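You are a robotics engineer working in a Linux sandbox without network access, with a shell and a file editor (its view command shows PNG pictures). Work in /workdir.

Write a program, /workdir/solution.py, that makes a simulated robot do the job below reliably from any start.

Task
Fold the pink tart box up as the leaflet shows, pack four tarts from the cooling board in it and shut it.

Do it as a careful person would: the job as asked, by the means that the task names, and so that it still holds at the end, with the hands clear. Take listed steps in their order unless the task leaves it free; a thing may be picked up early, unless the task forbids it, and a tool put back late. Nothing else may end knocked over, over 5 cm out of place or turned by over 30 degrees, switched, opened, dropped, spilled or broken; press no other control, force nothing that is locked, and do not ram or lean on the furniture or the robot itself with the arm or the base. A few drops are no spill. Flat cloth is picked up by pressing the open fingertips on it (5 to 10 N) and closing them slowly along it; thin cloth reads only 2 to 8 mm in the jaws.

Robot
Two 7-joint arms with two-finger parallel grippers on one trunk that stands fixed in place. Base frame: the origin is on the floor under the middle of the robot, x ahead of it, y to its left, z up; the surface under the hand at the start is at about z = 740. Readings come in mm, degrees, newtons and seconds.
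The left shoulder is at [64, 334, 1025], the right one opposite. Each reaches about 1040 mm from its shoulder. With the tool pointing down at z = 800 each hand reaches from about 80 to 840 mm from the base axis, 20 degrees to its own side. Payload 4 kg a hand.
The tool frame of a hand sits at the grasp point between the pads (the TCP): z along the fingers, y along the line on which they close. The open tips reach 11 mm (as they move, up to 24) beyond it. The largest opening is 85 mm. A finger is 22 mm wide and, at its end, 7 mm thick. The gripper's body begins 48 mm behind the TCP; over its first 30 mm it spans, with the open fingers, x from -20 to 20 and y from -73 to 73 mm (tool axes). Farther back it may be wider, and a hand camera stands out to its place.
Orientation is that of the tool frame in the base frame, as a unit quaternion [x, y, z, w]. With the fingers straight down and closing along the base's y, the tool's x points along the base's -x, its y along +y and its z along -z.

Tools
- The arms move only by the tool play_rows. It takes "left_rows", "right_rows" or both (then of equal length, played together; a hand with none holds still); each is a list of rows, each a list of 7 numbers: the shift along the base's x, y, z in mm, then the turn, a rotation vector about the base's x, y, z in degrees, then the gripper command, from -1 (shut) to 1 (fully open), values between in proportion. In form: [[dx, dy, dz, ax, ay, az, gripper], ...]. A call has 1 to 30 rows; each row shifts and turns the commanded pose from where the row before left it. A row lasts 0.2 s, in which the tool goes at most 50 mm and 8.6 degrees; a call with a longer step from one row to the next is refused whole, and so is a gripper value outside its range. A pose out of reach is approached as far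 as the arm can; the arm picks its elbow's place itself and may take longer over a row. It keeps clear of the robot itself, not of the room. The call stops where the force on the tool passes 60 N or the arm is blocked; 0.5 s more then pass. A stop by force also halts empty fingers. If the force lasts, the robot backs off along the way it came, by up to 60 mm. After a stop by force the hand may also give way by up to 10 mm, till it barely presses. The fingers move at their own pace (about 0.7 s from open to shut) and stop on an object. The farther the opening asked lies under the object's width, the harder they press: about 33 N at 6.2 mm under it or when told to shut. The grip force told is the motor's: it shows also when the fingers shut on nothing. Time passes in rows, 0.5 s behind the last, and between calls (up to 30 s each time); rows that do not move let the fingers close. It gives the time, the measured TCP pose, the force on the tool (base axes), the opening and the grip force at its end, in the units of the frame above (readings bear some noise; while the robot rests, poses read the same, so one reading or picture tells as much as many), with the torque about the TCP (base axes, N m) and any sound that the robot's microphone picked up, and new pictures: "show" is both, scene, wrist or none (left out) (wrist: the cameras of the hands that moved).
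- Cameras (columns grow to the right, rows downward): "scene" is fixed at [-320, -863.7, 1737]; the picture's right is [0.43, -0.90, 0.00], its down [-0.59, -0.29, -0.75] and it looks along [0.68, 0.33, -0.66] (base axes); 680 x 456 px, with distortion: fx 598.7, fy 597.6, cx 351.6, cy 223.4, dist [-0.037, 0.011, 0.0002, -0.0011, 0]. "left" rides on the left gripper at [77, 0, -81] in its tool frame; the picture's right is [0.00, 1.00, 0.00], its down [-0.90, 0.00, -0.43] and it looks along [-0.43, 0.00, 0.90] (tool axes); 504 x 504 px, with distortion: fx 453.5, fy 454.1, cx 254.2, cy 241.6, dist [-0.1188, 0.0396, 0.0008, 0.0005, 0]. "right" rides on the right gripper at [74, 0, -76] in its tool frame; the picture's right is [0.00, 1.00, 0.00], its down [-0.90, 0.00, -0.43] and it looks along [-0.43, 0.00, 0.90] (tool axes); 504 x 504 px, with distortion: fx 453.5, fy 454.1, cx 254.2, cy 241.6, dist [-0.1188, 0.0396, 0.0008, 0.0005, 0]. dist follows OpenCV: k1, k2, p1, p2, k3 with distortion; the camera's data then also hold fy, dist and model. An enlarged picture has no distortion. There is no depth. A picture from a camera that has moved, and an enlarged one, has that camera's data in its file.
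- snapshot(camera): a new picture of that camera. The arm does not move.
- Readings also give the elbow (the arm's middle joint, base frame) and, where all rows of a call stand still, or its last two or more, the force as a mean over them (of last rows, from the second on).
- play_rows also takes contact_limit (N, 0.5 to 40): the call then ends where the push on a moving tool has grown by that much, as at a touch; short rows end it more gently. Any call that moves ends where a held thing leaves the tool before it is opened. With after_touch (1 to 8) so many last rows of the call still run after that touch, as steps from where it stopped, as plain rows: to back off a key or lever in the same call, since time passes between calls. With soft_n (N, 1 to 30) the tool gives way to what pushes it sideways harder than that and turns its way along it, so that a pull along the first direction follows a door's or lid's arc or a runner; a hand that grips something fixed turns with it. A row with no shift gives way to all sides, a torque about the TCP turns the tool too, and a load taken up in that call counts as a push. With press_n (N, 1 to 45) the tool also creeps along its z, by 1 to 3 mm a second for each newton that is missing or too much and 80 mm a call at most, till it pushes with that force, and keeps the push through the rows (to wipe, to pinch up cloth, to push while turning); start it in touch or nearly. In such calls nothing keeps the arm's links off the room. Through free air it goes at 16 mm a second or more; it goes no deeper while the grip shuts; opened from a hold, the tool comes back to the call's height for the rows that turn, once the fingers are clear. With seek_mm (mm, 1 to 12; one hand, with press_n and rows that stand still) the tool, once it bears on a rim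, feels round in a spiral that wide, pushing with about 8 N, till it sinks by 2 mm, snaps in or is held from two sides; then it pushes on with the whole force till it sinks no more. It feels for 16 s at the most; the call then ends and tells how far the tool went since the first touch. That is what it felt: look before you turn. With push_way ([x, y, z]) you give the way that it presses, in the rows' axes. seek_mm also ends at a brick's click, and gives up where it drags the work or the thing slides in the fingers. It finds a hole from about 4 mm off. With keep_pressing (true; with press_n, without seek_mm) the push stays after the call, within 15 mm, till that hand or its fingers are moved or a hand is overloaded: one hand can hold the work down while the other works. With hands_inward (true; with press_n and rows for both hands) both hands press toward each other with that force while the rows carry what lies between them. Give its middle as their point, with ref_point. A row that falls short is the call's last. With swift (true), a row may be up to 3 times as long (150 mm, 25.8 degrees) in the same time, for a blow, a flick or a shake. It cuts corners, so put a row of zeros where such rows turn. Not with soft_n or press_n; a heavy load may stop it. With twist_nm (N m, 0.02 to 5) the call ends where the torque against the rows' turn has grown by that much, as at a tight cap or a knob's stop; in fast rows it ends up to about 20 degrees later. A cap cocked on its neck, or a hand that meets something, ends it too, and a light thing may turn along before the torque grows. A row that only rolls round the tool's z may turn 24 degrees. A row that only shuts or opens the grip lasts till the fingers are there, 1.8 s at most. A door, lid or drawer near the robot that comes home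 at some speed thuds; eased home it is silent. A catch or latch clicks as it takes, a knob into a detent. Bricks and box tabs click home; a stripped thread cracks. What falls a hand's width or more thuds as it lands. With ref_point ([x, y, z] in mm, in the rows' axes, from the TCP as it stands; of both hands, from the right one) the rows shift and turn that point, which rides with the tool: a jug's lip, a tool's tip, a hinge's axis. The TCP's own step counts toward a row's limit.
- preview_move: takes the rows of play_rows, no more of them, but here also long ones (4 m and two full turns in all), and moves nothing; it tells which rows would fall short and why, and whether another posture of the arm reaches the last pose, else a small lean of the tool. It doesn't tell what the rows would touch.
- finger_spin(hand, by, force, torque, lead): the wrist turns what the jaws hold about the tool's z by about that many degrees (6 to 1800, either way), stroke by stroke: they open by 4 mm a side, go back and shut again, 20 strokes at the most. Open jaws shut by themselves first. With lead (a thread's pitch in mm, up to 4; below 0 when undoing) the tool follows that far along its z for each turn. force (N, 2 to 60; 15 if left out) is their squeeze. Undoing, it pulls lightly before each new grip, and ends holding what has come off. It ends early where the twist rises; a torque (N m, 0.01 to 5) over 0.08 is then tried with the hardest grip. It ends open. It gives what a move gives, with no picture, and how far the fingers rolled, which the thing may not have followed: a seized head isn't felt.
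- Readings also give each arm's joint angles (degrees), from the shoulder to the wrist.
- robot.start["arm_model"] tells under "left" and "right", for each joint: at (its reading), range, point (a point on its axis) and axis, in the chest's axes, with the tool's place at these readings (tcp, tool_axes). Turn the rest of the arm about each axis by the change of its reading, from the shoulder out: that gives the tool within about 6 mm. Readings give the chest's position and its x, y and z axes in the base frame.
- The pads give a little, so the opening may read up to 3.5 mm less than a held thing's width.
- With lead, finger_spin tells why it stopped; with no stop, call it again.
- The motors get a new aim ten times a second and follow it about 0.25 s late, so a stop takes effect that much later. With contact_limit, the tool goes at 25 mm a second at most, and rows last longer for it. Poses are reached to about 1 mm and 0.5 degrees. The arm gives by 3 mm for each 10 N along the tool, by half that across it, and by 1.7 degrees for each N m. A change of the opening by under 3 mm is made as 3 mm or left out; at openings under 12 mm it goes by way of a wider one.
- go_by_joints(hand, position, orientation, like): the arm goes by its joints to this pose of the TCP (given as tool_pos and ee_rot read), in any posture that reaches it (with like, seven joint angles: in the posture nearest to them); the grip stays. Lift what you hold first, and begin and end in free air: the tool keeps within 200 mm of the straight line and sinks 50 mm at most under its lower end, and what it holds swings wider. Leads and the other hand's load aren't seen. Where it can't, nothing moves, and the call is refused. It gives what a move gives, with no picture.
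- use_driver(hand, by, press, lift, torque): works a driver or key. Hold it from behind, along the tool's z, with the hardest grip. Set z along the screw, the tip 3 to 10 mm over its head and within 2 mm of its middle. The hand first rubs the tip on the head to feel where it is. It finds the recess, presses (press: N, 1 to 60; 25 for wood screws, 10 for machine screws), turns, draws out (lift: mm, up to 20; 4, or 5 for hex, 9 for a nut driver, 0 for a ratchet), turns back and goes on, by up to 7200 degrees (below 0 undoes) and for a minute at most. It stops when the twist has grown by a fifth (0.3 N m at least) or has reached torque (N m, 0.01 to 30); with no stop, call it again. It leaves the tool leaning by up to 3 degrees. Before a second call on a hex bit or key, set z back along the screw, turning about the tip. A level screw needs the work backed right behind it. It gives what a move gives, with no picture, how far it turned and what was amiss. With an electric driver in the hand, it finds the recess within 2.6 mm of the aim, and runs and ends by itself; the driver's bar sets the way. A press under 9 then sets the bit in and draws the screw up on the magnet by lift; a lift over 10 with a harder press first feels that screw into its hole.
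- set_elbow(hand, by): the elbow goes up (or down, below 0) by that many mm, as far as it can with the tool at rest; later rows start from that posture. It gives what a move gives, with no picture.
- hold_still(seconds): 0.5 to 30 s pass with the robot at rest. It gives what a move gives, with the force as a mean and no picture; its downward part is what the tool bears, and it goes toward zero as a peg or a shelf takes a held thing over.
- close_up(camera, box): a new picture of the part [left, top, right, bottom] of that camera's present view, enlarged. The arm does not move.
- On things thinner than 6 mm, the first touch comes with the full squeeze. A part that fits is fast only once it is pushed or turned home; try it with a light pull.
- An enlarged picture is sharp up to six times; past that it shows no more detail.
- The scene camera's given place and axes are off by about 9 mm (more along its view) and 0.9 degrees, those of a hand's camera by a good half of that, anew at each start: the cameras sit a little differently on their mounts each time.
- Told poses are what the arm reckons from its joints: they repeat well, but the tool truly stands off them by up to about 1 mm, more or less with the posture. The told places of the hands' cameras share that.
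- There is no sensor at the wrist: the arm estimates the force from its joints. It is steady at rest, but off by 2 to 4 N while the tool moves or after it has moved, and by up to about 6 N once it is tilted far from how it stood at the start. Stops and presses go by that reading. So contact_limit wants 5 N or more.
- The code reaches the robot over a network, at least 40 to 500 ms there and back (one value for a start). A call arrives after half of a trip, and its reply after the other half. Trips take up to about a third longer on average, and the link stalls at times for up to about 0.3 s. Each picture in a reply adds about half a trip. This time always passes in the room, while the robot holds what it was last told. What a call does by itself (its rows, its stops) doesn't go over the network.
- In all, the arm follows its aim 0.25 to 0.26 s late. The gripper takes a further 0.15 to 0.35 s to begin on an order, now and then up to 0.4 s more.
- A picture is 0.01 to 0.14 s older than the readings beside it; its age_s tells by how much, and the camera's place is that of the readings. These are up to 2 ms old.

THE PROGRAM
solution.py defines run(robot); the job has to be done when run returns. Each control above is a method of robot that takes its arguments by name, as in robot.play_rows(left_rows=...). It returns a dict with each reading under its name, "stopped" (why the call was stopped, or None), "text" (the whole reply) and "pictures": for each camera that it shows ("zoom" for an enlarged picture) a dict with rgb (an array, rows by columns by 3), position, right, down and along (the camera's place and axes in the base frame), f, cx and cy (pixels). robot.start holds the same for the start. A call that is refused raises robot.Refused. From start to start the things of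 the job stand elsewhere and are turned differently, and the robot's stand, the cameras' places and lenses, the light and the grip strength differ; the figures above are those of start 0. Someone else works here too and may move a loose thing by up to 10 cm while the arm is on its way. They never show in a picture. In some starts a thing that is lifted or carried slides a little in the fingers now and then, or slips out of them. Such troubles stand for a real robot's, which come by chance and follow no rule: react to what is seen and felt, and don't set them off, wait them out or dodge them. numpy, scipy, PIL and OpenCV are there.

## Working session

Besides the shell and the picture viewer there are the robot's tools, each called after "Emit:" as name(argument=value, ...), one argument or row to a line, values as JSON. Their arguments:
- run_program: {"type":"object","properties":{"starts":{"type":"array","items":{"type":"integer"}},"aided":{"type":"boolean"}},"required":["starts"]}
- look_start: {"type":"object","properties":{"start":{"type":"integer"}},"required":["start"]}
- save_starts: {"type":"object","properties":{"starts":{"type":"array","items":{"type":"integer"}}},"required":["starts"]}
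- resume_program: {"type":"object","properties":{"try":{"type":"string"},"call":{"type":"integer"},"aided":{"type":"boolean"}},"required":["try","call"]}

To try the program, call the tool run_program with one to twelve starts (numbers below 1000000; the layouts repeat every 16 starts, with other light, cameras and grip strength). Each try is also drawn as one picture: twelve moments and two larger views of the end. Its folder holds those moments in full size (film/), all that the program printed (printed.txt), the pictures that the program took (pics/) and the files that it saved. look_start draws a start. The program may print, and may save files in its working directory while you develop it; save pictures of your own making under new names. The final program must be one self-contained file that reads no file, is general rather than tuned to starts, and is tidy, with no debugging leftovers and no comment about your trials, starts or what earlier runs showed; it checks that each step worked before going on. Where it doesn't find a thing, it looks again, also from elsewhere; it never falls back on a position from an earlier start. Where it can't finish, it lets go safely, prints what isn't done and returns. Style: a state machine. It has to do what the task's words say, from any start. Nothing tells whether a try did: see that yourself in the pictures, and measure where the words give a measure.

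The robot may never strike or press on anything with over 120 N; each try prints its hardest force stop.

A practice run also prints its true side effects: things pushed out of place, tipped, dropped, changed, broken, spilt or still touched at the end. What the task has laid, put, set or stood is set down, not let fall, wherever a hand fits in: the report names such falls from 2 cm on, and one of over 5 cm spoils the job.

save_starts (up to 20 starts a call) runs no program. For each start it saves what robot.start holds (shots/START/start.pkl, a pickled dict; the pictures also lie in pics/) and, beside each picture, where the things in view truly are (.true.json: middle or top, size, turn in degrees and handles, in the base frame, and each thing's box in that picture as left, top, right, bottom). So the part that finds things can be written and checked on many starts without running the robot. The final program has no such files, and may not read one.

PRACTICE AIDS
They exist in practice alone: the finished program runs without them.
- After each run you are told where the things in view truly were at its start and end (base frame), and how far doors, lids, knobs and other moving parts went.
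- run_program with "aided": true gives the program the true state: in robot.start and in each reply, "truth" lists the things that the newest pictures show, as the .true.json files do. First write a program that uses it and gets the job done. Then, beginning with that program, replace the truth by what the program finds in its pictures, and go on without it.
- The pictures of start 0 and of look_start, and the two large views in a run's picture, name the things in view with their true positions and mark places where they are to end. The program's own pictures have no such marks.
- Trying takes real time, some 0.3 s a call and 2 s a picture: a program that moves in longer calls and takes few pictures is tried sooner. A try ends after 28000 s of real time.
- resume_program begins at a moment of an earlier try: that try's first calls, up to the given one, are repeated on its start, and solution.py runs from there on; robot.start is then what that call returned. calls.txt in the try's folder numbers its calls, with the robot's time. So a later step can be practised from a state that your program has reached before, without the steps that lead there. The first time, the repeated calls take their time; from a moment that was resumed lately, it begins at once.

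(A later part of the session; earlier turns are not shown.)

```bash
cd /workdir && cat lib.py && cat stages.py && cat solution.py
```

```text
import numpy as np, cv2
from scipy.spatial.transform import Rotation as Rot
A=lambda *a: np.array(a,float)
def unit(v): v=np.asarray(v,float); return v/np.linalg.norm(v)
def rv(v): return Rot.from_rotvec(np.asarray(v,float),degrees=True).as_matrix()
def frame(z,y):
    z=unit(z); y=np.asarray(y,float); y=unit(y-z*(y@z)); return np.stack([np.cross(y,z),y,z],1)
class Bot:
    def __init__(s,robot):
        s.r=robot; s.last=robot.start; s.p={};s.R={};s.g={}
        s.truth={}
        s.chain={h:Chain(robot.start if 'arm_model' in robot.start else MODEL(),h) for h in('left','right')}
        s.note(robot.start)
        for h in('left','right'):
            s.sync(h); s.g[h]=float(np.clip(s.last[h+'_width']/42.5-1,-1,1))
    def note(s,r):
        s.last={**s.last,**r}
        for t in r.get('truth') or []:
            s.truth[t['name']]=t
        return r
    def pose(s,h): return A(*s.last[h+'_tool_pos']),Rot.from_quat(s.last[h+'_ee_rot']).as_matrix()
    def sync(s,h): s.p[h],s.R[h]=s.pose(h)
    def rows(s,h,way,v=50,w=8.5):
        p,R,g=s.p[h],s.R[h],s.g[h];out=[]
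        for q in way:
            p2=p if q[0] is None else np.asarray(q[0],float);R2=R if q[1] is None else q[1]
            if len(q)>2 and q[2] is not None: g=q[2]
            d=p2-p;r=Rot.from_matrix(R2@R.T).as_rotvec(degrees=True)
            n=max(1,int(np.ceil(max(np.linalg.norm(d)/(v-1e-3),np.linalg.norm(r)/w))))
            out+=[[*(d/n),*(r/n),g]]*n;p,R=p2,R2
        s.p[h],s.R[h],s.g[h]=p,R,g
        return [[float(x) for x in r] for r in out]
    def go(s,h,way,v=50,w=8.5,**k):
        rows=s.rows(h,way,v,w)
        show=k.pop('show',None)
        for i in range(0,len(rows),30):
            kk=dict(k)
            if show and i+30>=len(rows): kk['show']=show
            r=s.note(s.r.play_rows(**{h+'_rows':rows[i:i+30]},**kk))
            short=[f'{a}: {v}' for a,v in r.items() if 'reach' in a or 'short' in a]
            if short: print('SHORT',short,r[h+'_joint angles']); s.sync(h); break
            if r['stopped']:
                if 'as much as was asked' not in r['stopped']: print('STOP',h,r['stopped'])
                s.sync(h); break
        return r
    def turn_way(s,h,p,R,g=None):
        p0,R0=s.p[h],s.R[h];ch=s.chain[h]
        ax=np.cross(R0[:,2],R[:,2]);n=np.linalg.norm(ax)
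        swing=ax/n*np.degrees(np.arctan2(n,R0[:,2]@R[:,2])) if n>1e-6 else np.zeros(3)
        tw=Rot.from_matrix((rv(swing)@R0).T@R).as_rotvec(degrees=True)[2]
        best=None
        for t in (tw,tw-360*np.sign(tw)):
            n=int(max(abs(t)/8,np.linalg.norm(swing)/8,np.hypot(t,np.linalg.norm(swing))/8.3,np.linalg.norm(p-p0)/45))+1
            way=[(p0+(p-p0)*k/n,rv(swing*k/n)@R0@rv([0,0,t*k/n]),g) for k in range(1,n+1)]
            q=A(*s.last[h+'_joint angles']);lim=ch.lim[6].copy();ch.lim[6]=[-999,999]
            for P,Q,_ in way[::-3][::-1]: q,e=ch.ik(P,Q,q,8,free7=True)
            ch.lim[6]=lim
            cost=max(0,abs(q[6])-165)*10+abs(t)*0.1
            if best is None or cost<best[0]:best=(cost,way,q)
            if cost<18:break
        return best[1]
    def travel(s,h,p,R,g=None,**k):
        return s.go(h,s.turn_way(h,np.asarray(p,float),R,g),**k)
    def say(s,h,tag=''):
        p,R=s.pose(h)
        print(tag,h,'t',s.last['clock'],'pos',p,'err',np.round(p-s.p[h],1),'rot',np.round(Rot.from_matrix(R@s.R[h].T).as_rotvec(degrees=True),1),'F',s.last[h+'_force'],'w',s.last[h+'_width'],'gf',s.last[h+'_finger_force'])
    def zoom(s,P,half=60,cam='scene',pic=None):
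        u=project(pic or s.scene,A(*P)[None])[0]
        hw=half*1.49 if cam=='scene' else half
        W,H=(680,456) if cam=='scene' else (504,504)
        u=np.clip(u,[hw,half],[W-hw,H-half])
        return s.note(s.r.close_up(camera=cam,box=[int(u[0]-hw),int(u[1]-half),int(u[0]+hw),int(u[1]+half)]))
    def angles(s,tag=''):
        print(tag,{k.replace('pink tart box','').strip():t.get('now',(t.get('centre'),t.get('yaw'),t.get('tilt'))) for k,t in s.truth.items() if k.startswith('pink') and 'inside' not in k})
def project(p,P):
    P=np.asarray(P,float)-np.asarray(p['position'])
    z=P@np.asarray(p['along']);x=P@np.asarray(p['right'])/z;y=P@np.asarray(p['down'])/z
    k=p.get('dist')
    if k is not None:
        r2=x*x+y*y
        s=1+k[0]*r2+k[1]*r2**2+k[4]*r2**3
        x,y=x*s+2*k[2]*x*y+k[3]*(r2+2*x*x),y*s+k[2]*(r2+2*y*y)+2*k[3]*x*y
    return np.stack([p['f']*x+p['cx'],p.get('fy',p['f'])*y+p['cy']],-1)
class Chain:
    def __init__(s,start,h):
        m=start['arm_model'][h]; o=A(*start['chest position'])
        s.at=A(*m['at']);s.lim=np.array(m['range'],float);s.pt=np.array(m['point'])+o;s.ax=np.array([unit(a) for a in m['axis']])
        s.tcp=A(*m['tcp'])+o;s.R=Rot.from_matrix(np.array(m['tool_axes']).T).as_matrix()
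    def fk(s,q):
        Rs=Rot.from_rotvec(s.ax*np.radians(np.asarray(q)-s.at)[:,None]).as_matrix()
        R=np.eye(3);t=np.zeros(3);pts=[];axs=[]
        for i in range(7):
            pts.append(R@s.pt[i]+t);axs.append(R@s.ax[i])
            t=t+R@(s.pt[i]-Rs[i]@s.pt[i]);R=R@Rs[i]
        return R@s.tcp+t,R@s.R,np.array(pts),np.array(axs)
    def ik(s,p,R,q,it=60,free7=False):
        q=np.array(q,float)
        for _ in range(it):
            P,Q,pts,axs=s.fk(q)
            e=np.r_[(p-P)/300,Rot.from_matrix(R@Q.T).as_rotvec()]
            if np.linalg.norm(e)<1e-3:break
            J=np.vstack([np.cross(axs,P-pts).T/300,axs.T])
            W=A(1,1,0.1,1,1,1,10);d=np.degrees(W*(J.T@np.linalg.solve((J*W)@J.T+1e-3*np.eye(6),e)))
            q=np.clip(q+d*min(1,15/np.abs(d).max()),s.lim[:,0],s.lim[:,1])
        return q,np.linalg.norm(e)*300
def tiplen(w): return 11.2+np.sqrt(57.5**2-(37-(85.4-w)/2)**2)-44
def gw(w): return float(np.clip(w/42.6-1,-1,1))
class BoxF:
    def __init__(s,c,yaw):
        s.o=A(c[0],c[1],740);s.R=rv([0,0,yaw])
    def __call__(s,x,y,z): return s.o+s.R@A(x,y,z)
    def v(s,x,y,z): return s.R@A(x,y,z)
    def inv(s,P): return s.R.T@(np.asarray(P)-s.o)
def ang(b,*names):
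    return {n:b.truth.get('pink tart box '+n,{}).get('now') for n in names}

def MODEL():
    import pickle;return pickle.load(open('/workdir/shots/0/start.pkl','rb'))

T=24.4
S=(None,None)
def _finger():
    d=np.arange(0,60,0.5);y=np.interp(d,[0,37,51,88],[8,13,30,62])
    return np.concatenate([np.stack([sx*11+0*d,sy*y,T-d],1) for sx in(1,-1) for sy in(1,-1)])
FINGER=_finger()
CORNERS=np.array([[sx*11,sy*8,T] for sx in(1,-1) for sy in(1,-1)],float)
def against(R,H,e0,n0,a,r,L,top=999,xmax=999):
    """TCP (same frame as H) with the closed tips on the outer face of a flap folded by a degrees"""
    e0=A(*e0);n0=A(*n0);c,s=np.cos(np.radians(a)),np.sin(np.radians(a))
    e=c*e0+s*n0;n=c*n0-s*e0;ax=np.cross(e,n)
    C=CORNERS@R.T;w=np.exp(C@n/2);lead=(w/w.sum())@C
    p=A(*H)+e*(r-lead@e)-ax*((R@A(0,0,T))@ax)
    P=p+np.vstack([FINGER,np.linspace(CORNERS[0],CORNERS[2],23),np.linspace(CORNERS[1],CORNERS[3],23),np.linspace(CORNERS[0],CORNERS[1],17),np.linspace(CORNERS[2],CORNERS[3],17)])@R.T-A(*H)
    return p-n*((P@n)[(P@e<=L)&(P[:,2]<=top)&(P[:,0]<=xmax)].max()+1.5)
def tool(tilt,azim,cam):
    """tool leaning by tilt toward azimuth azim (box frame), camera side toward cam"""
    t,a=np.radians(tilt),np.radians(azim)
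    z=-A(np.sin(t)*np.cos(a),np.sin(t)*np.sin(a),np.cos(t))
    x=A(*cam);x=unit(x-z*(x@z));return np.stack([x,np.cross(z,x),z],1)
def low(R): 
    C=CORNERS@R.T;w=np.exp(-C[:,2]*5-(-C[:,2]*5).max());return (w/w.sum())@C
class X(Bot):
    def box(s):
        t=s.truth['pink tart box'];s.B=BoxF(t['centre'],t['yaw']);return s.B
    def W(s,way): return [(None if q[0] is None else s.B(*q[0]),None if q[1] is None else s.B.R@q[1],*q[2:]) for q in way]
    def mv(s,h,way,**k): return s.go(h,s.W(way),**k)
    def to(s,h,p,R,g=None,**k):
        r=s.travel(h,s.B(*p),s.B.R@R,g,**k);s.sync(h);return r
    def here(s,h): return s.B.inv(s.p[h]),s.B.R.T@s.R[h]
    def hold(s,h,x,y,R,n=20,z=3):
        p=A(x,y,z)-low(R)
        s.to(h,p+A(0,0,75),R,-1);s.mv(h,[(p+A(0,0,2),R)])
        f0=s.F(h)
        s.go(h,[S]*6,press_n=n,push_way=[0,0,-1],keep_pressing=True)
        f=s.F(h)-f0;d=s.B.v(f[0],f[1],0)*0.35
        s.go(h,[(s.p[h]+d,None),S,S],press_n=n,push_way=[0,0,-1],keep_pressing=True);s.sync(h)
        print('hold',h,f,s.F(h)-f0)
    def F(s,h): return s.B.R.T@A(*s.last[h+'_force'])
    def up(s,h,d=80):
        s.sync(h);s.go(h,[(s.p[h]+A(0,0,8),None),(s.p[h]+A(0,0,d),None)]);s.sync(h)
    def rep(s,h,tag,*names):
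        p,Q=s.pose(h);t=s.truth['pink tart box']
        print(tag,'tip',s.B.inv(p+Q@A(0,0,T)),'F',s.B.R.T@s.last[h+'_force'],'box',s.B.inv(t['centre']),t['yaw'],t['tilt'],[s.truth.get('pink tart box '+n,{}).get('now') for n in names],flush=True)
    def shot(s):
        s.scene=s.note(s.r.snapshot(camera='scene'))['pictures']['scene']
    def zz(s,x,y,z,half=90): return s.zoom(s.B(x,y,z),half)
np.set_printoptions(precision=1,suppress=True)
from lib import *
V=tool(0,0,(-1,0,0))
def A_(b,n): return b.truth.get('pink tart box '+n,{}).get('now',99)
def push(b):
    B=b.box();h='right';R=V
    b.to(h,(-145,55,60),R,1);b.mv(h,[((-145,55,12.0),R),((-129,55,12),R)])
    n=unit(A(1,-1,0));d=B.o@n-690/2**.5
    b.B=BoxF(B.o-n*(d-45),135)
    b.mv(h,[((-131.3,55,12),R),S,((-140,55,60),R,-1)],v=10);b.rep(h,'pushed');b.box()
def felt(b,h,H,e0,n0,L):
    p,R=b.pose(h);P=b.B.inv(p)+FINGER@(b.B.R.T@R).T-A(*H)
    u,v=P@A(*e0),P@A(*n0);r=np.hypot(u,v);k=r<=L
    return np.degrees(np.arctan2(v,u)+np.arcsin(1.5/r))[k].max()
def overfold(b,h,R,H,e0,n0,L,a0,top,names,r=None):
    r=r or L-7
    at=lambda a:against(R,H,e0,n0,a,r,L)
    n=np.cos(np.radians(top))*A(*n0)-np.sin(np.radians(top))*A(*e0)
    lead=n*A(.62,.62,.33);f=4
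    b.mv(h,[(at(a),R) for a in np.linspace(a0,top,int((top-a0)/8)+2)]+[(at(top)+lead*f,R)],v=10)
    for k in range(5):
        a=felt(b,h,H,e0,n0,L);b.rep(h,f'f={f:.1f} felt {a:.1f}',*names)
        f=np.clip(f+(top-a)*1.5,0,25)
        b.mv(h,[(at(top)+lead*f,R),S,S])
    b.note(b.r.hold_still(seconds=2));b.rep(h,f'f={f:.1f} felt {felt(b,h,H,e0,n0,L):.1f}',*names)
    b.mv(h,[(at(a),R) for a in (top-15,top-35,top-55,top-70)])
    return at(top-70)
def right_wall(b):
    b.box();b.hold('right',-25,20,V,28);b.box()
    h='left';R=tool(50,0,(0,0,1))
    at=lambda a:against(R,(76.3,-10,1.5),(1,0,0),(0,0,1),a,36,44)
    b.to(h,at(0)+A(50,0,100),R,-1);b.mv(h,[(at(-10)+A(35,0,0),R),(at(-10),R)])
    p=overfold(b,h,R,(76.3,-10,1.5),(1,0,0),(0,0,1),44,0,154,('right side','right back ear'))
    b.mv(h,[(p+A(40,0,80),R)]);b.rep(h,'rest','right side','right back ear')
    b.up('right',110);b.mv('right',[((-130,45,110),None)])
def left_wall(b):
    b.box();b.hold('left',10,-55,tool(40,0,(0,0,1)),32);b.box()
    h='right';R=V
    edge=lambda x,z:A(-x-11,-10,z+T)
    def arc(a,d): return edge(76.3+44*np.cos(np.radians(a))-d,z0-1+44*np.sin(np.radians(a))-a/15)
    b.to(h,edge(128,8),R,-1)
    b.mv(h,[(edge(128,-3),R),S],v=6)
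    z0=b.B.inv(b.pose(h)[0])[2]-T
    b.mv(h,[(edge(128,z0-1),R),(arc(0,1),R),(arc(0,7),R),S],v=5);b.rep(h,'loaded','left side')
    b.mv(h,[(arc(a,7),R) for a in (3,7,12,18,24,32,40,48)]+[S],v=8);b.rep(h,'lifted','left side')
    assert A_(b,'left side')>20
    b.mv(h,[(edge(128,30),R),(edge(128,8)+A(0,45,0),R)]);b.box()
    at=lambda a:against(R,(-76.3,35,1.5),(-1,0,0),(0,0,1),a,37,44)
    b.mv(h,[(arc(a,3)+A(0,45,-7),R) for a in range(24,73,8)],v=10)
    p=overfold(b,h,R,(-76.3,35,1.5),(-1,0,0),(0,0,1),44,92,154,('left side','left back ear'))
    b.mv(h,[(p+A(-25,0,50),R)]);b.rep(h,'rest','left side','left back ear')
def ear(b,sx,sy,top=145,R=V):
    h='right';b.box()
    sd=('right' if sx>0 else 'left');name=sd+(' back' if sy>0 else ' front')+' ear'
    side=A_(b,sd+' side');z=17
    hx=sx*(76.3+z/np.tan(np.radians(side)))
    L=50 if sy>0 else 57
    at=lambda a:against(R,(hx,sy*78.5,z),(0,sy,0),(-sx,0,0),a,L-12,L,44-z)
    b.to(h,at(-50)+A(0,0,45),R,-1);b.mv(h,[(at(-50),R)]+[(at(a),R) for a in np.linspace(-35,top,18)],v=20)
    b.note(b.r.hold_still(seconds=5));b.rep(h,'peak',name,sd+' side')
    b.mv(h,[(at(a),R) for a in np.linspace(top,60,6)[1:]]+[(at(60)+A(0,0,50),R)]);b.rep(h,'rest',name,sd+' side')
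def ears(b):
    ear(b,-1,1);ear(b,1,1,R=tool(0,0,(-1,0,0)))
    b.mv('right',[((-110,100,110),None)])
    b.up('left',75);b.box();b.hold('left',10,52,tool(40,0,(0,0,1)),32)
    b.mv('right',[((-110,-100,110),None)])
    ear(b,-1,-1);ear(b,1,-1);b.zz(0,0,20,110)
FN=('front wall','wall top','inner wall','left front ear','right front ear','left side','right side')
def front_up(b):
    b.box();b.mv('right',[((-120,-60,120),None)]);b.up('left',60);b.mv('left',[((120,-60,120),None)])
    b.box();b.hold('right',-20,30,V,28);b.box()
    h='left';R=tool(50,0,(0,0,1))
    def at(a):
        x=np.interp(a,[35,70],[63,52])
        return against(R,(x,-81.5,1.5),(0,-1,0),(0,0,1),a,np.interp(a,[0,60],[50,36]),94,xmax=77-x)
    b.to(h,at(0)+A(70,0,70),R,-1);b.mv(h,[(at(-8)+A(50,0,0),R),(at(-8),R)]);b.rep(h,'under',*FN)
    b.mv(h,[(at(a),R) for a in np.linspace(0,50,8)],v=9);b.rep(h,'half',*FN)
    b.mv(h,[(at(a),R) for a in np.linspace(56,95,6)],v=9);b.note(b.r.hold_still(seconds=4));b.rep(h,'peak',*FN);b.zz(0,-80,30)
    b.mv(h,[(at(a),R) for a in (70,45)]+[(at(45)+A(40,-30,10),R)]);b.sync(h);b.rep(h,'rest',*FN)
def jaws(pu,pl,x,lean=30):
    pu=A(0,*pu);pl=A(0,*pl);w=np.linalg.norm(pu-pl);c=(pu-pl)/w;d0=A(0,c[2],-c[1]);l=np.radians(lean)
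    z=d0*np.cos(l)-A(1,0,0)*np.sin(l);xx=-A(1,0,0)*np.cos(l)-d0*np.sin(l)
    R=np.stack([xx,np.cross(z,xx),z],1)
    return ((pu+pl)/2+A(x,0,0)-R@A(-11,0,tiplen(w)),R,gw(w))
def snd(r): return [(k,v) for k,v in r.items() if k not in('text','truth','pictures') and isinstance(v,str)]
def roll(b):
    b.box();h='left';x=20
    K=[((-150,62),(-178,28)),((-100,70),(-128,36)),((-56,69),(-84,35)),((-45,52),(-83,33)),((-43,32),(-83,25)),((-50,18),(-84,18)),((-56,7),(-84,7)),((-66,7),(-84,7))]
    P=[jaws(*k,x) for k in K]
    b.mv(h,[((110,-200,70),None)])
    b.to(h,*P[0])
    b.mv(h,P[1:4],v=8,w=5);b.rep(h,'k3',*FN)
    for i,p in enumerate(P[4:]):
        r=b.mv(h,[p,S,S],v=6,w=5);b.rep(h,f'k{i+4}',*FN);print(snd(r),b.last['left_width'],b.last['left_finger_force'])
    r=b.mv(h,[(P[-1][0]+A(0,-3,0),None,-1),S,S,S]);b.rep(h,'shut',*FN);print(snd(r),b.last['left_width'],b.last['left_finger_force']);b.zz(0,-80,30,70)
    r=b.mv(h,[(None,None,gw(35)),S,S,(P[-1][0]+A(20,0,70),None)]);b.rep(h,'off',*FN);print(snd(r));b.zz(0,-80,30,70)
LN=('back wall','lid','lid flap','left lid wing','right lid wing')
def heard(r): return [l for l in r['text'].split('\n') if any(k in l for k in('sound','heard','click','micro'))]
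def seat(b):
    b.box();h='left';R=tool(30,0,(0,0,1))
    p=A(0,-78,47)-low(R)
    b.to(h,p+A(0,0,25),R,-1);b.mv(h,[(p,R)])
    r=b.go(h,[S]*10,press_n=14,push_way=[0,0,-1]);b.rep(h,'seat',*FN);print(heard(r))
    b.up(h,50);b.rep(h,'off',*FN)
def friction_lift(b,H,e0,L,name,R,top,side):
    h='right';H=A(*H);e0=A(*e0)
    edge=lambda r,z:H*A(1,1,0)+e0*(r+11)+A(0,0,z+T)
    def arc(a,d): return edge(L*np.cos(np.radians(a))-d,z0-1+L*np.sin(np.radians(a))-a/15)
    b.to(h,edge(L+8,70),R,-1);b.to(h,edge(L+8,8),R)
    b.mv(h,[(edge(L+8,-3),R),S],v=6)
    z0=b.B.inv(b.pose(h)[0])[2]-T
    b.mv(h,[(edge(L+8,z0-1),R),(arc(0,1),R),(arc(0,7),R),S],v=5);b.rep(h,'loaded',name)
    b.mv(h,[(arc(a,7),R) for a in (3,7,12,18,24,32,40,48)]+[S],v=8);b.rep(h,'lifted',name)
    assert A_(b,name)>20
    side=A(*side)
    b.mv(h,[(edge(L+8,24),R),(edge(L+8,5)+side,R)]);b.box()
    b.mv(h,[(arc(a,3)+side+A(0,0,-6),R) for a in range(24,73,8)],v=10)
    p=overfold(b,h,R,H+side,e0,(0,0,1),L,92,top,(name,))
    b.mv(h,[(p+e0*25+A(0,0,50),R)]);b.rep(h,'rest',name)
def wings(b,top=135,ftop=135):
    b.box();b.up('right',110);b.mv('left',[((150,60,130),None)])
    b.hold('right',-20,225,V,28);b.box()
    h='left';R=tool(50,0,(0,0,1));H=(72,195,1.5)
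    at=lambda a:against(R,H,(1,0,0),(0,0,1),a,28,35)
    b.to(h,at(0)+A(50,0,100),R,-1);b.mv(h,[(at(-10)+A(35,0,0),R),(at(-10),R)])
    p=overfold(b,h,R,H,(1,0,0),(0,0,1),35,0,top,('right lid wing',))
    b.mv(h,[(p+A(40,0,80),R)]);b.rep(h,'rest','right lid wing')
    b.up('right',110);b.mv('right',[((-130,225,110),None)])
    b.box();b.hold('left',5,170,tool(40,0,(0,0,1)),32);wings2(b,top,ftop)
def wings2(b,top=135,ftop=135):
    b.box()
    friction_lift(b,(-72,200,1.5),(-1,0,0),35,'left lid wing',V,top,(0,35,0))
    friction_lift(b,(-10,277.7,1.5),(0,1,0),35,'lid flap',tool(0,0,(0,1,0)),ftop,(-10,0,0))
    b.zz(0,200,20,100)

def back_up(b):
    b.box();b.mv('right',[((-100,200,150),None)]);b.up('left',80);b.mv('left',[((130,120,130),None)])
    b.to('right',(-100,0,150),V);b.box();b.hold('right',-20,-25,V,28);b.box()
    h='left';R=tool(50,0,(0,0,1))
    def at(a):
        x=np.interp(a,[35,70],[63,55])
        return against(R,(x,81.6,1.5),(0,1,0),(0,0,1),a,np.interp(a,[0,60],[36,34]),200,xmax=77-x)
    b.to(h,at(0)+A(70,0,70),R,-1);b.mv(h,[(at(-8)+A(50,0,0),R),(at(-8),R)]);b.rep(h,'under',*LN)
    b.mv(h,[(at(a),R) for a in np.linspace(0,96,13)],v=9);b.note(b.r.hold_still(seconds=5));b.rep(h,'peak',*LN);b.zz(0,80,80,130)
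    b.mv(h,[(at(a),R) for a in (70,45)]+[(at(45)+A(60,10,0),R)]);b.sync(h);b.rep(h,'rest',*LN);b.zz(0,80,80,130)
def close(b):
    b.box();b.up('right',170);b.mv('right',[((-100,60,260),None)])
    h='left';p,R,_=jaws((-60,22),(-96,22),46,45)
    b.mv(h,[((170,0,130),None)])
    b.to(h,p-R[:,2]*60,R,gw(36));b.mv(h,[(p,R),(None,None,-1),S]);b.rep(h,'pinch',*LN);print(b.last['left_width'])
    b.box();h='right';R=tool(20,90,(-1,0,0))
    a0=A_(b,'back wall')
    at1=lambda a:against(R,(0,81.6,1.5),(0,1,0),(0,0,1),a,178,198)
    at2=lambda a:against(R,(0,81.6,44.6),(0,0,1),(0,-1,0),a,np.interp(a,[0,80],[135,125]),155)
    b.to(h,at1(a0)+A(0,20,110),R,-1);b.mv(h,[(at1(a0)+A(0,20,0),R)])
    for a1 in(60,90):
        b.mv(h,[(at1(a),R) for a in np.linspace(a0,a1,7)],v=20);b.rep(h,a1,*LN);a0=a1
    a0=0
    for a1 in(20,35,50):
        b.mv(h,[(at2(a),R) for a in np.linspace(a0,a1,4)],v=15);b.rep(h,a1,*LN);a0=a1
    b.zz(0,0,60,100)
    b.mv('left',[(None,None,gw(30)),S,S,(p-b.here('left')[1][:,2]*70,None)]);b.rep(h,'free',*LN)
    for a1 in(62,70,75,78):
        b.mv(h,[(at2(a),R) for a in np.linspace(a0,a1,3)],v=10);b.rep(h,a1,*LN);a0=a1
    b.zz(0,0,40,80)
import sys
sys.path.insert(0,'/workdir')
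from stages import *
def run(robot):
    b=X(robot);b.shot();close(b)
```

```bash
cd /workdir; ls runs/031 runs/031/pics | head -60; cat sheet.py; cat dev.py
```

```text
import sys,glob,cv2,numpy as np
d=sys.argv[1]; pat=sys.argv[2] if len(sys.argv)>2 else 'zoom'
d=glob.glob(f'runs/{d}*')[0]
fs=sorted(f for f in glob.glob(d+'/pics/*.png') if any(p in f.split('/')[-1] for p in pat.split(',')))
if len(sys.argv)>3 and sys.argv[3]!='-': fs=eval('fs['+sys.argv[3]+']')
H=int(sys.argv[4]) if len(sys.argv)>4 else 340
ims=[]
for f in fs:
    a=cv2.imread(f);a=cv2.resize(a,(int(a.shape[1]*H/a.shape[0]),H),interpolation=cv2.INTER_AREA)
    a=(255*(a/255.)**0.75).astype(np.uint8)
    cv2.putText(a,f.split('/')[-1][:-4],(4,16),0,0.5,(0,255,255),1);ims.append(a)
W=1560;rows=[];cur=[]
for a in ims:
    if sum(x.shape[1] for x in cur)+a.shape[1]>W: rows.append(cur);cur=[]
    cur.append(a)
rows.append(cur)
W=max(sum(x.shape[1] for x in r) for r in rows)
out=np.zeros((H*len(rows),W,3),np.uint8)
for i,r in enumerate(rows):
    x=np.hstack(r);out[i*H:(i+1)*H,:x.shape[1]]=x
cv2.imwrite('v/s.png',out);print(len(fs))
import pickle,json,numpy as np,cv2
def project(p,P):
    P=np.asarray(P,float)-np.asarray(p['position'])
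    z=P@np.asarray(p['along']);x=P@np.asarray(p['right'])/z;y=P@np.asarray(p['down'])/z
    k=p.get('dist')
    bad=z<=1
    if k is not None:
        r2=x*x+y*y; bad=bad|(r2>1.2)
        s=1+k[0]*r2+k[1]*r2**2+k[4]*r2**3
        x,y=x*s+2*k[2]*x*y+k[3]*(r2+2*x*x),y*s+k[2]*(r2+2*y*y)+2*k[3]*x*y
    u=np.stack([p['f']*x+p['cx'],p.get('fy',p['f'])*y+p['cy']],-1)
    u[bad]=-1e4
    return u
def ortho(p,o,ex,ey,w,h):
    i,j=np.meshgrid(np.arange(w),np.arange(h))
    P=np.asarray(o,float)+i[...,None]*np.asarray(ex,float)+j[...,None]*np.asarray(ey,float)
    u=project(p,P).astype(np.float32)
    return cv2.remap(np.ascontiguousarray(p['rgb']),u[...,0],u[...,1],cv2.INTER_LINEAR)
def loadpic(f):
    p=json.load(open(f.replace('.png','.json')));p['rgb']=cv2.imread(f)[...,::-1].copy();return pls: cannot access 'runs/031': No such file or directory
ls: cannot access 'runs/031/pics': No such file or directory
```

```bash
cd /workdir && ls runs | tail -5; ls runs/031*/ runs/031*/pics; cat runs/031*/printed.txt; cat runs/031*/calls.txt | tail -30; python3 sheet.py 031 zoom -3: 500
```

```text
027_start4
028_start4
029_start4
030_start4
031_start4
runs/031_start4/:
calls.txt
film
film.png
pics
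printed.txt
solution.py

runs/031_start4/pics:
220_zoom.json
220_zoom.png
221_scene.json
221_scene.png
235_zoom.json
235_zoom.png
241_zoom.json
241_zoom.png
pinch tip [ 36.3 -78.5  29.4] F [-0.5 -1.3 -1.6] box [0. 0. 2.] 129.0 0 [31.7, -0.3, 78.5, 78.2, 77.5]
9.6
60 tip [ -0.4 186.6 148.5] F [-2.1  0.6  0.7] box [ 0.8 -0.6  2. ] 129.0 0 [31.7, 3.6, 78.8, 78.2, 77.5]
90 tip [ -0.7  91.9 176.2] F [-2.7  1.   1.1] box [ 0.8 -0.6  2. ] 129.0 0 [31.7, 7.8, 78.8, 78.2, 77.5]
20 tip [ -1.1  46.2 166.2] F [-1.9  1.9  1.6] box [ 0.8 -0.6  2. ] 129.0 0 [31.7, 17.9, 78.8, 78.2, 77.5]
35 tip [ -0.7  16.8 149.6] F [-2.3  1.2  2.1] box [ 0.8 -0.6  2. ] 129.0 0 [31.7, 32.7, 78.8, 78.2, 77.5]
50 tip [ -1.5  -6.9 130.7] F [-1.   5.3 12. ] box [ 0.4 -4.2  1. ] 129.0 0 [31.7, 44.3, 78.8, 77.5, 76.9]
free tip [ -1.   -8.  128.3] F [-1.6  1.8  7. ] box [ 0.3 -9.2  1. ] 130.0 0 [90.6, 44.2, 78.8, 76.4, 75.9]
62 tip [ -1.5 -25.  105.5] F [-3.1  0.5  4.2] box [  0.5 -51.9   2. ] 130.0 0 [90.6, 42.6, 78.7, 75.9, 75.1]
70 tip [ -3.8 -35.5 100.2] F [-1.3  7.3 23.1] box [  0.2 -63.3   1. ] 135.0 0 [90.6, 44.2, 78.7, 75.5, 73.8]
75 tip [ -4.4 -38.8  99.6] F [-0.2 14.5 39.8] box [ -0.9 -66.2   1. ] 136.0 0 [90.7, 44.4, 78.7, 74.8, 72.7]
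78 tip [ -4.4 -39.5  99.2] F [ 1.7 19.9 52.1] box [ -0.9 -66.2   1. ] 136.0 0 [90.9, 44.4, 78.7, 74.1, 71.8]
166 309.6 s play_rows
167 311.4 s play_rows
168 312.6 s play_rows
169 313.9 s play_rows
170 316.0 s play_rows
171 319.9 s play_rows
172 325.5 s hold_still
173 325.6 s close_up
174 327.0 s play_rows
175 327.1 s close_up
176 327.3 s snapshot
177 329.0 s play_rows
178 331.0 s play_rows
179 332.4 s play_rows
180 334.3 s play_rows
181 337.5 s play_rows
182 339.6 s play_rows
183 341.0 s play_rows
184 343.9 s play_rows
185 345.9 s play_rows
186 347.9 s play_rows
187 349.4 s play_rows
188 350.8 s play_rows
189 350.9 s close_up
190 353.1 s play_rows
191 354.7 s play_rows
192 355.9 s play_rows
193 357.1 s play_rows
194 358.3 s play_rows
195 358.4 s close_up
3
```

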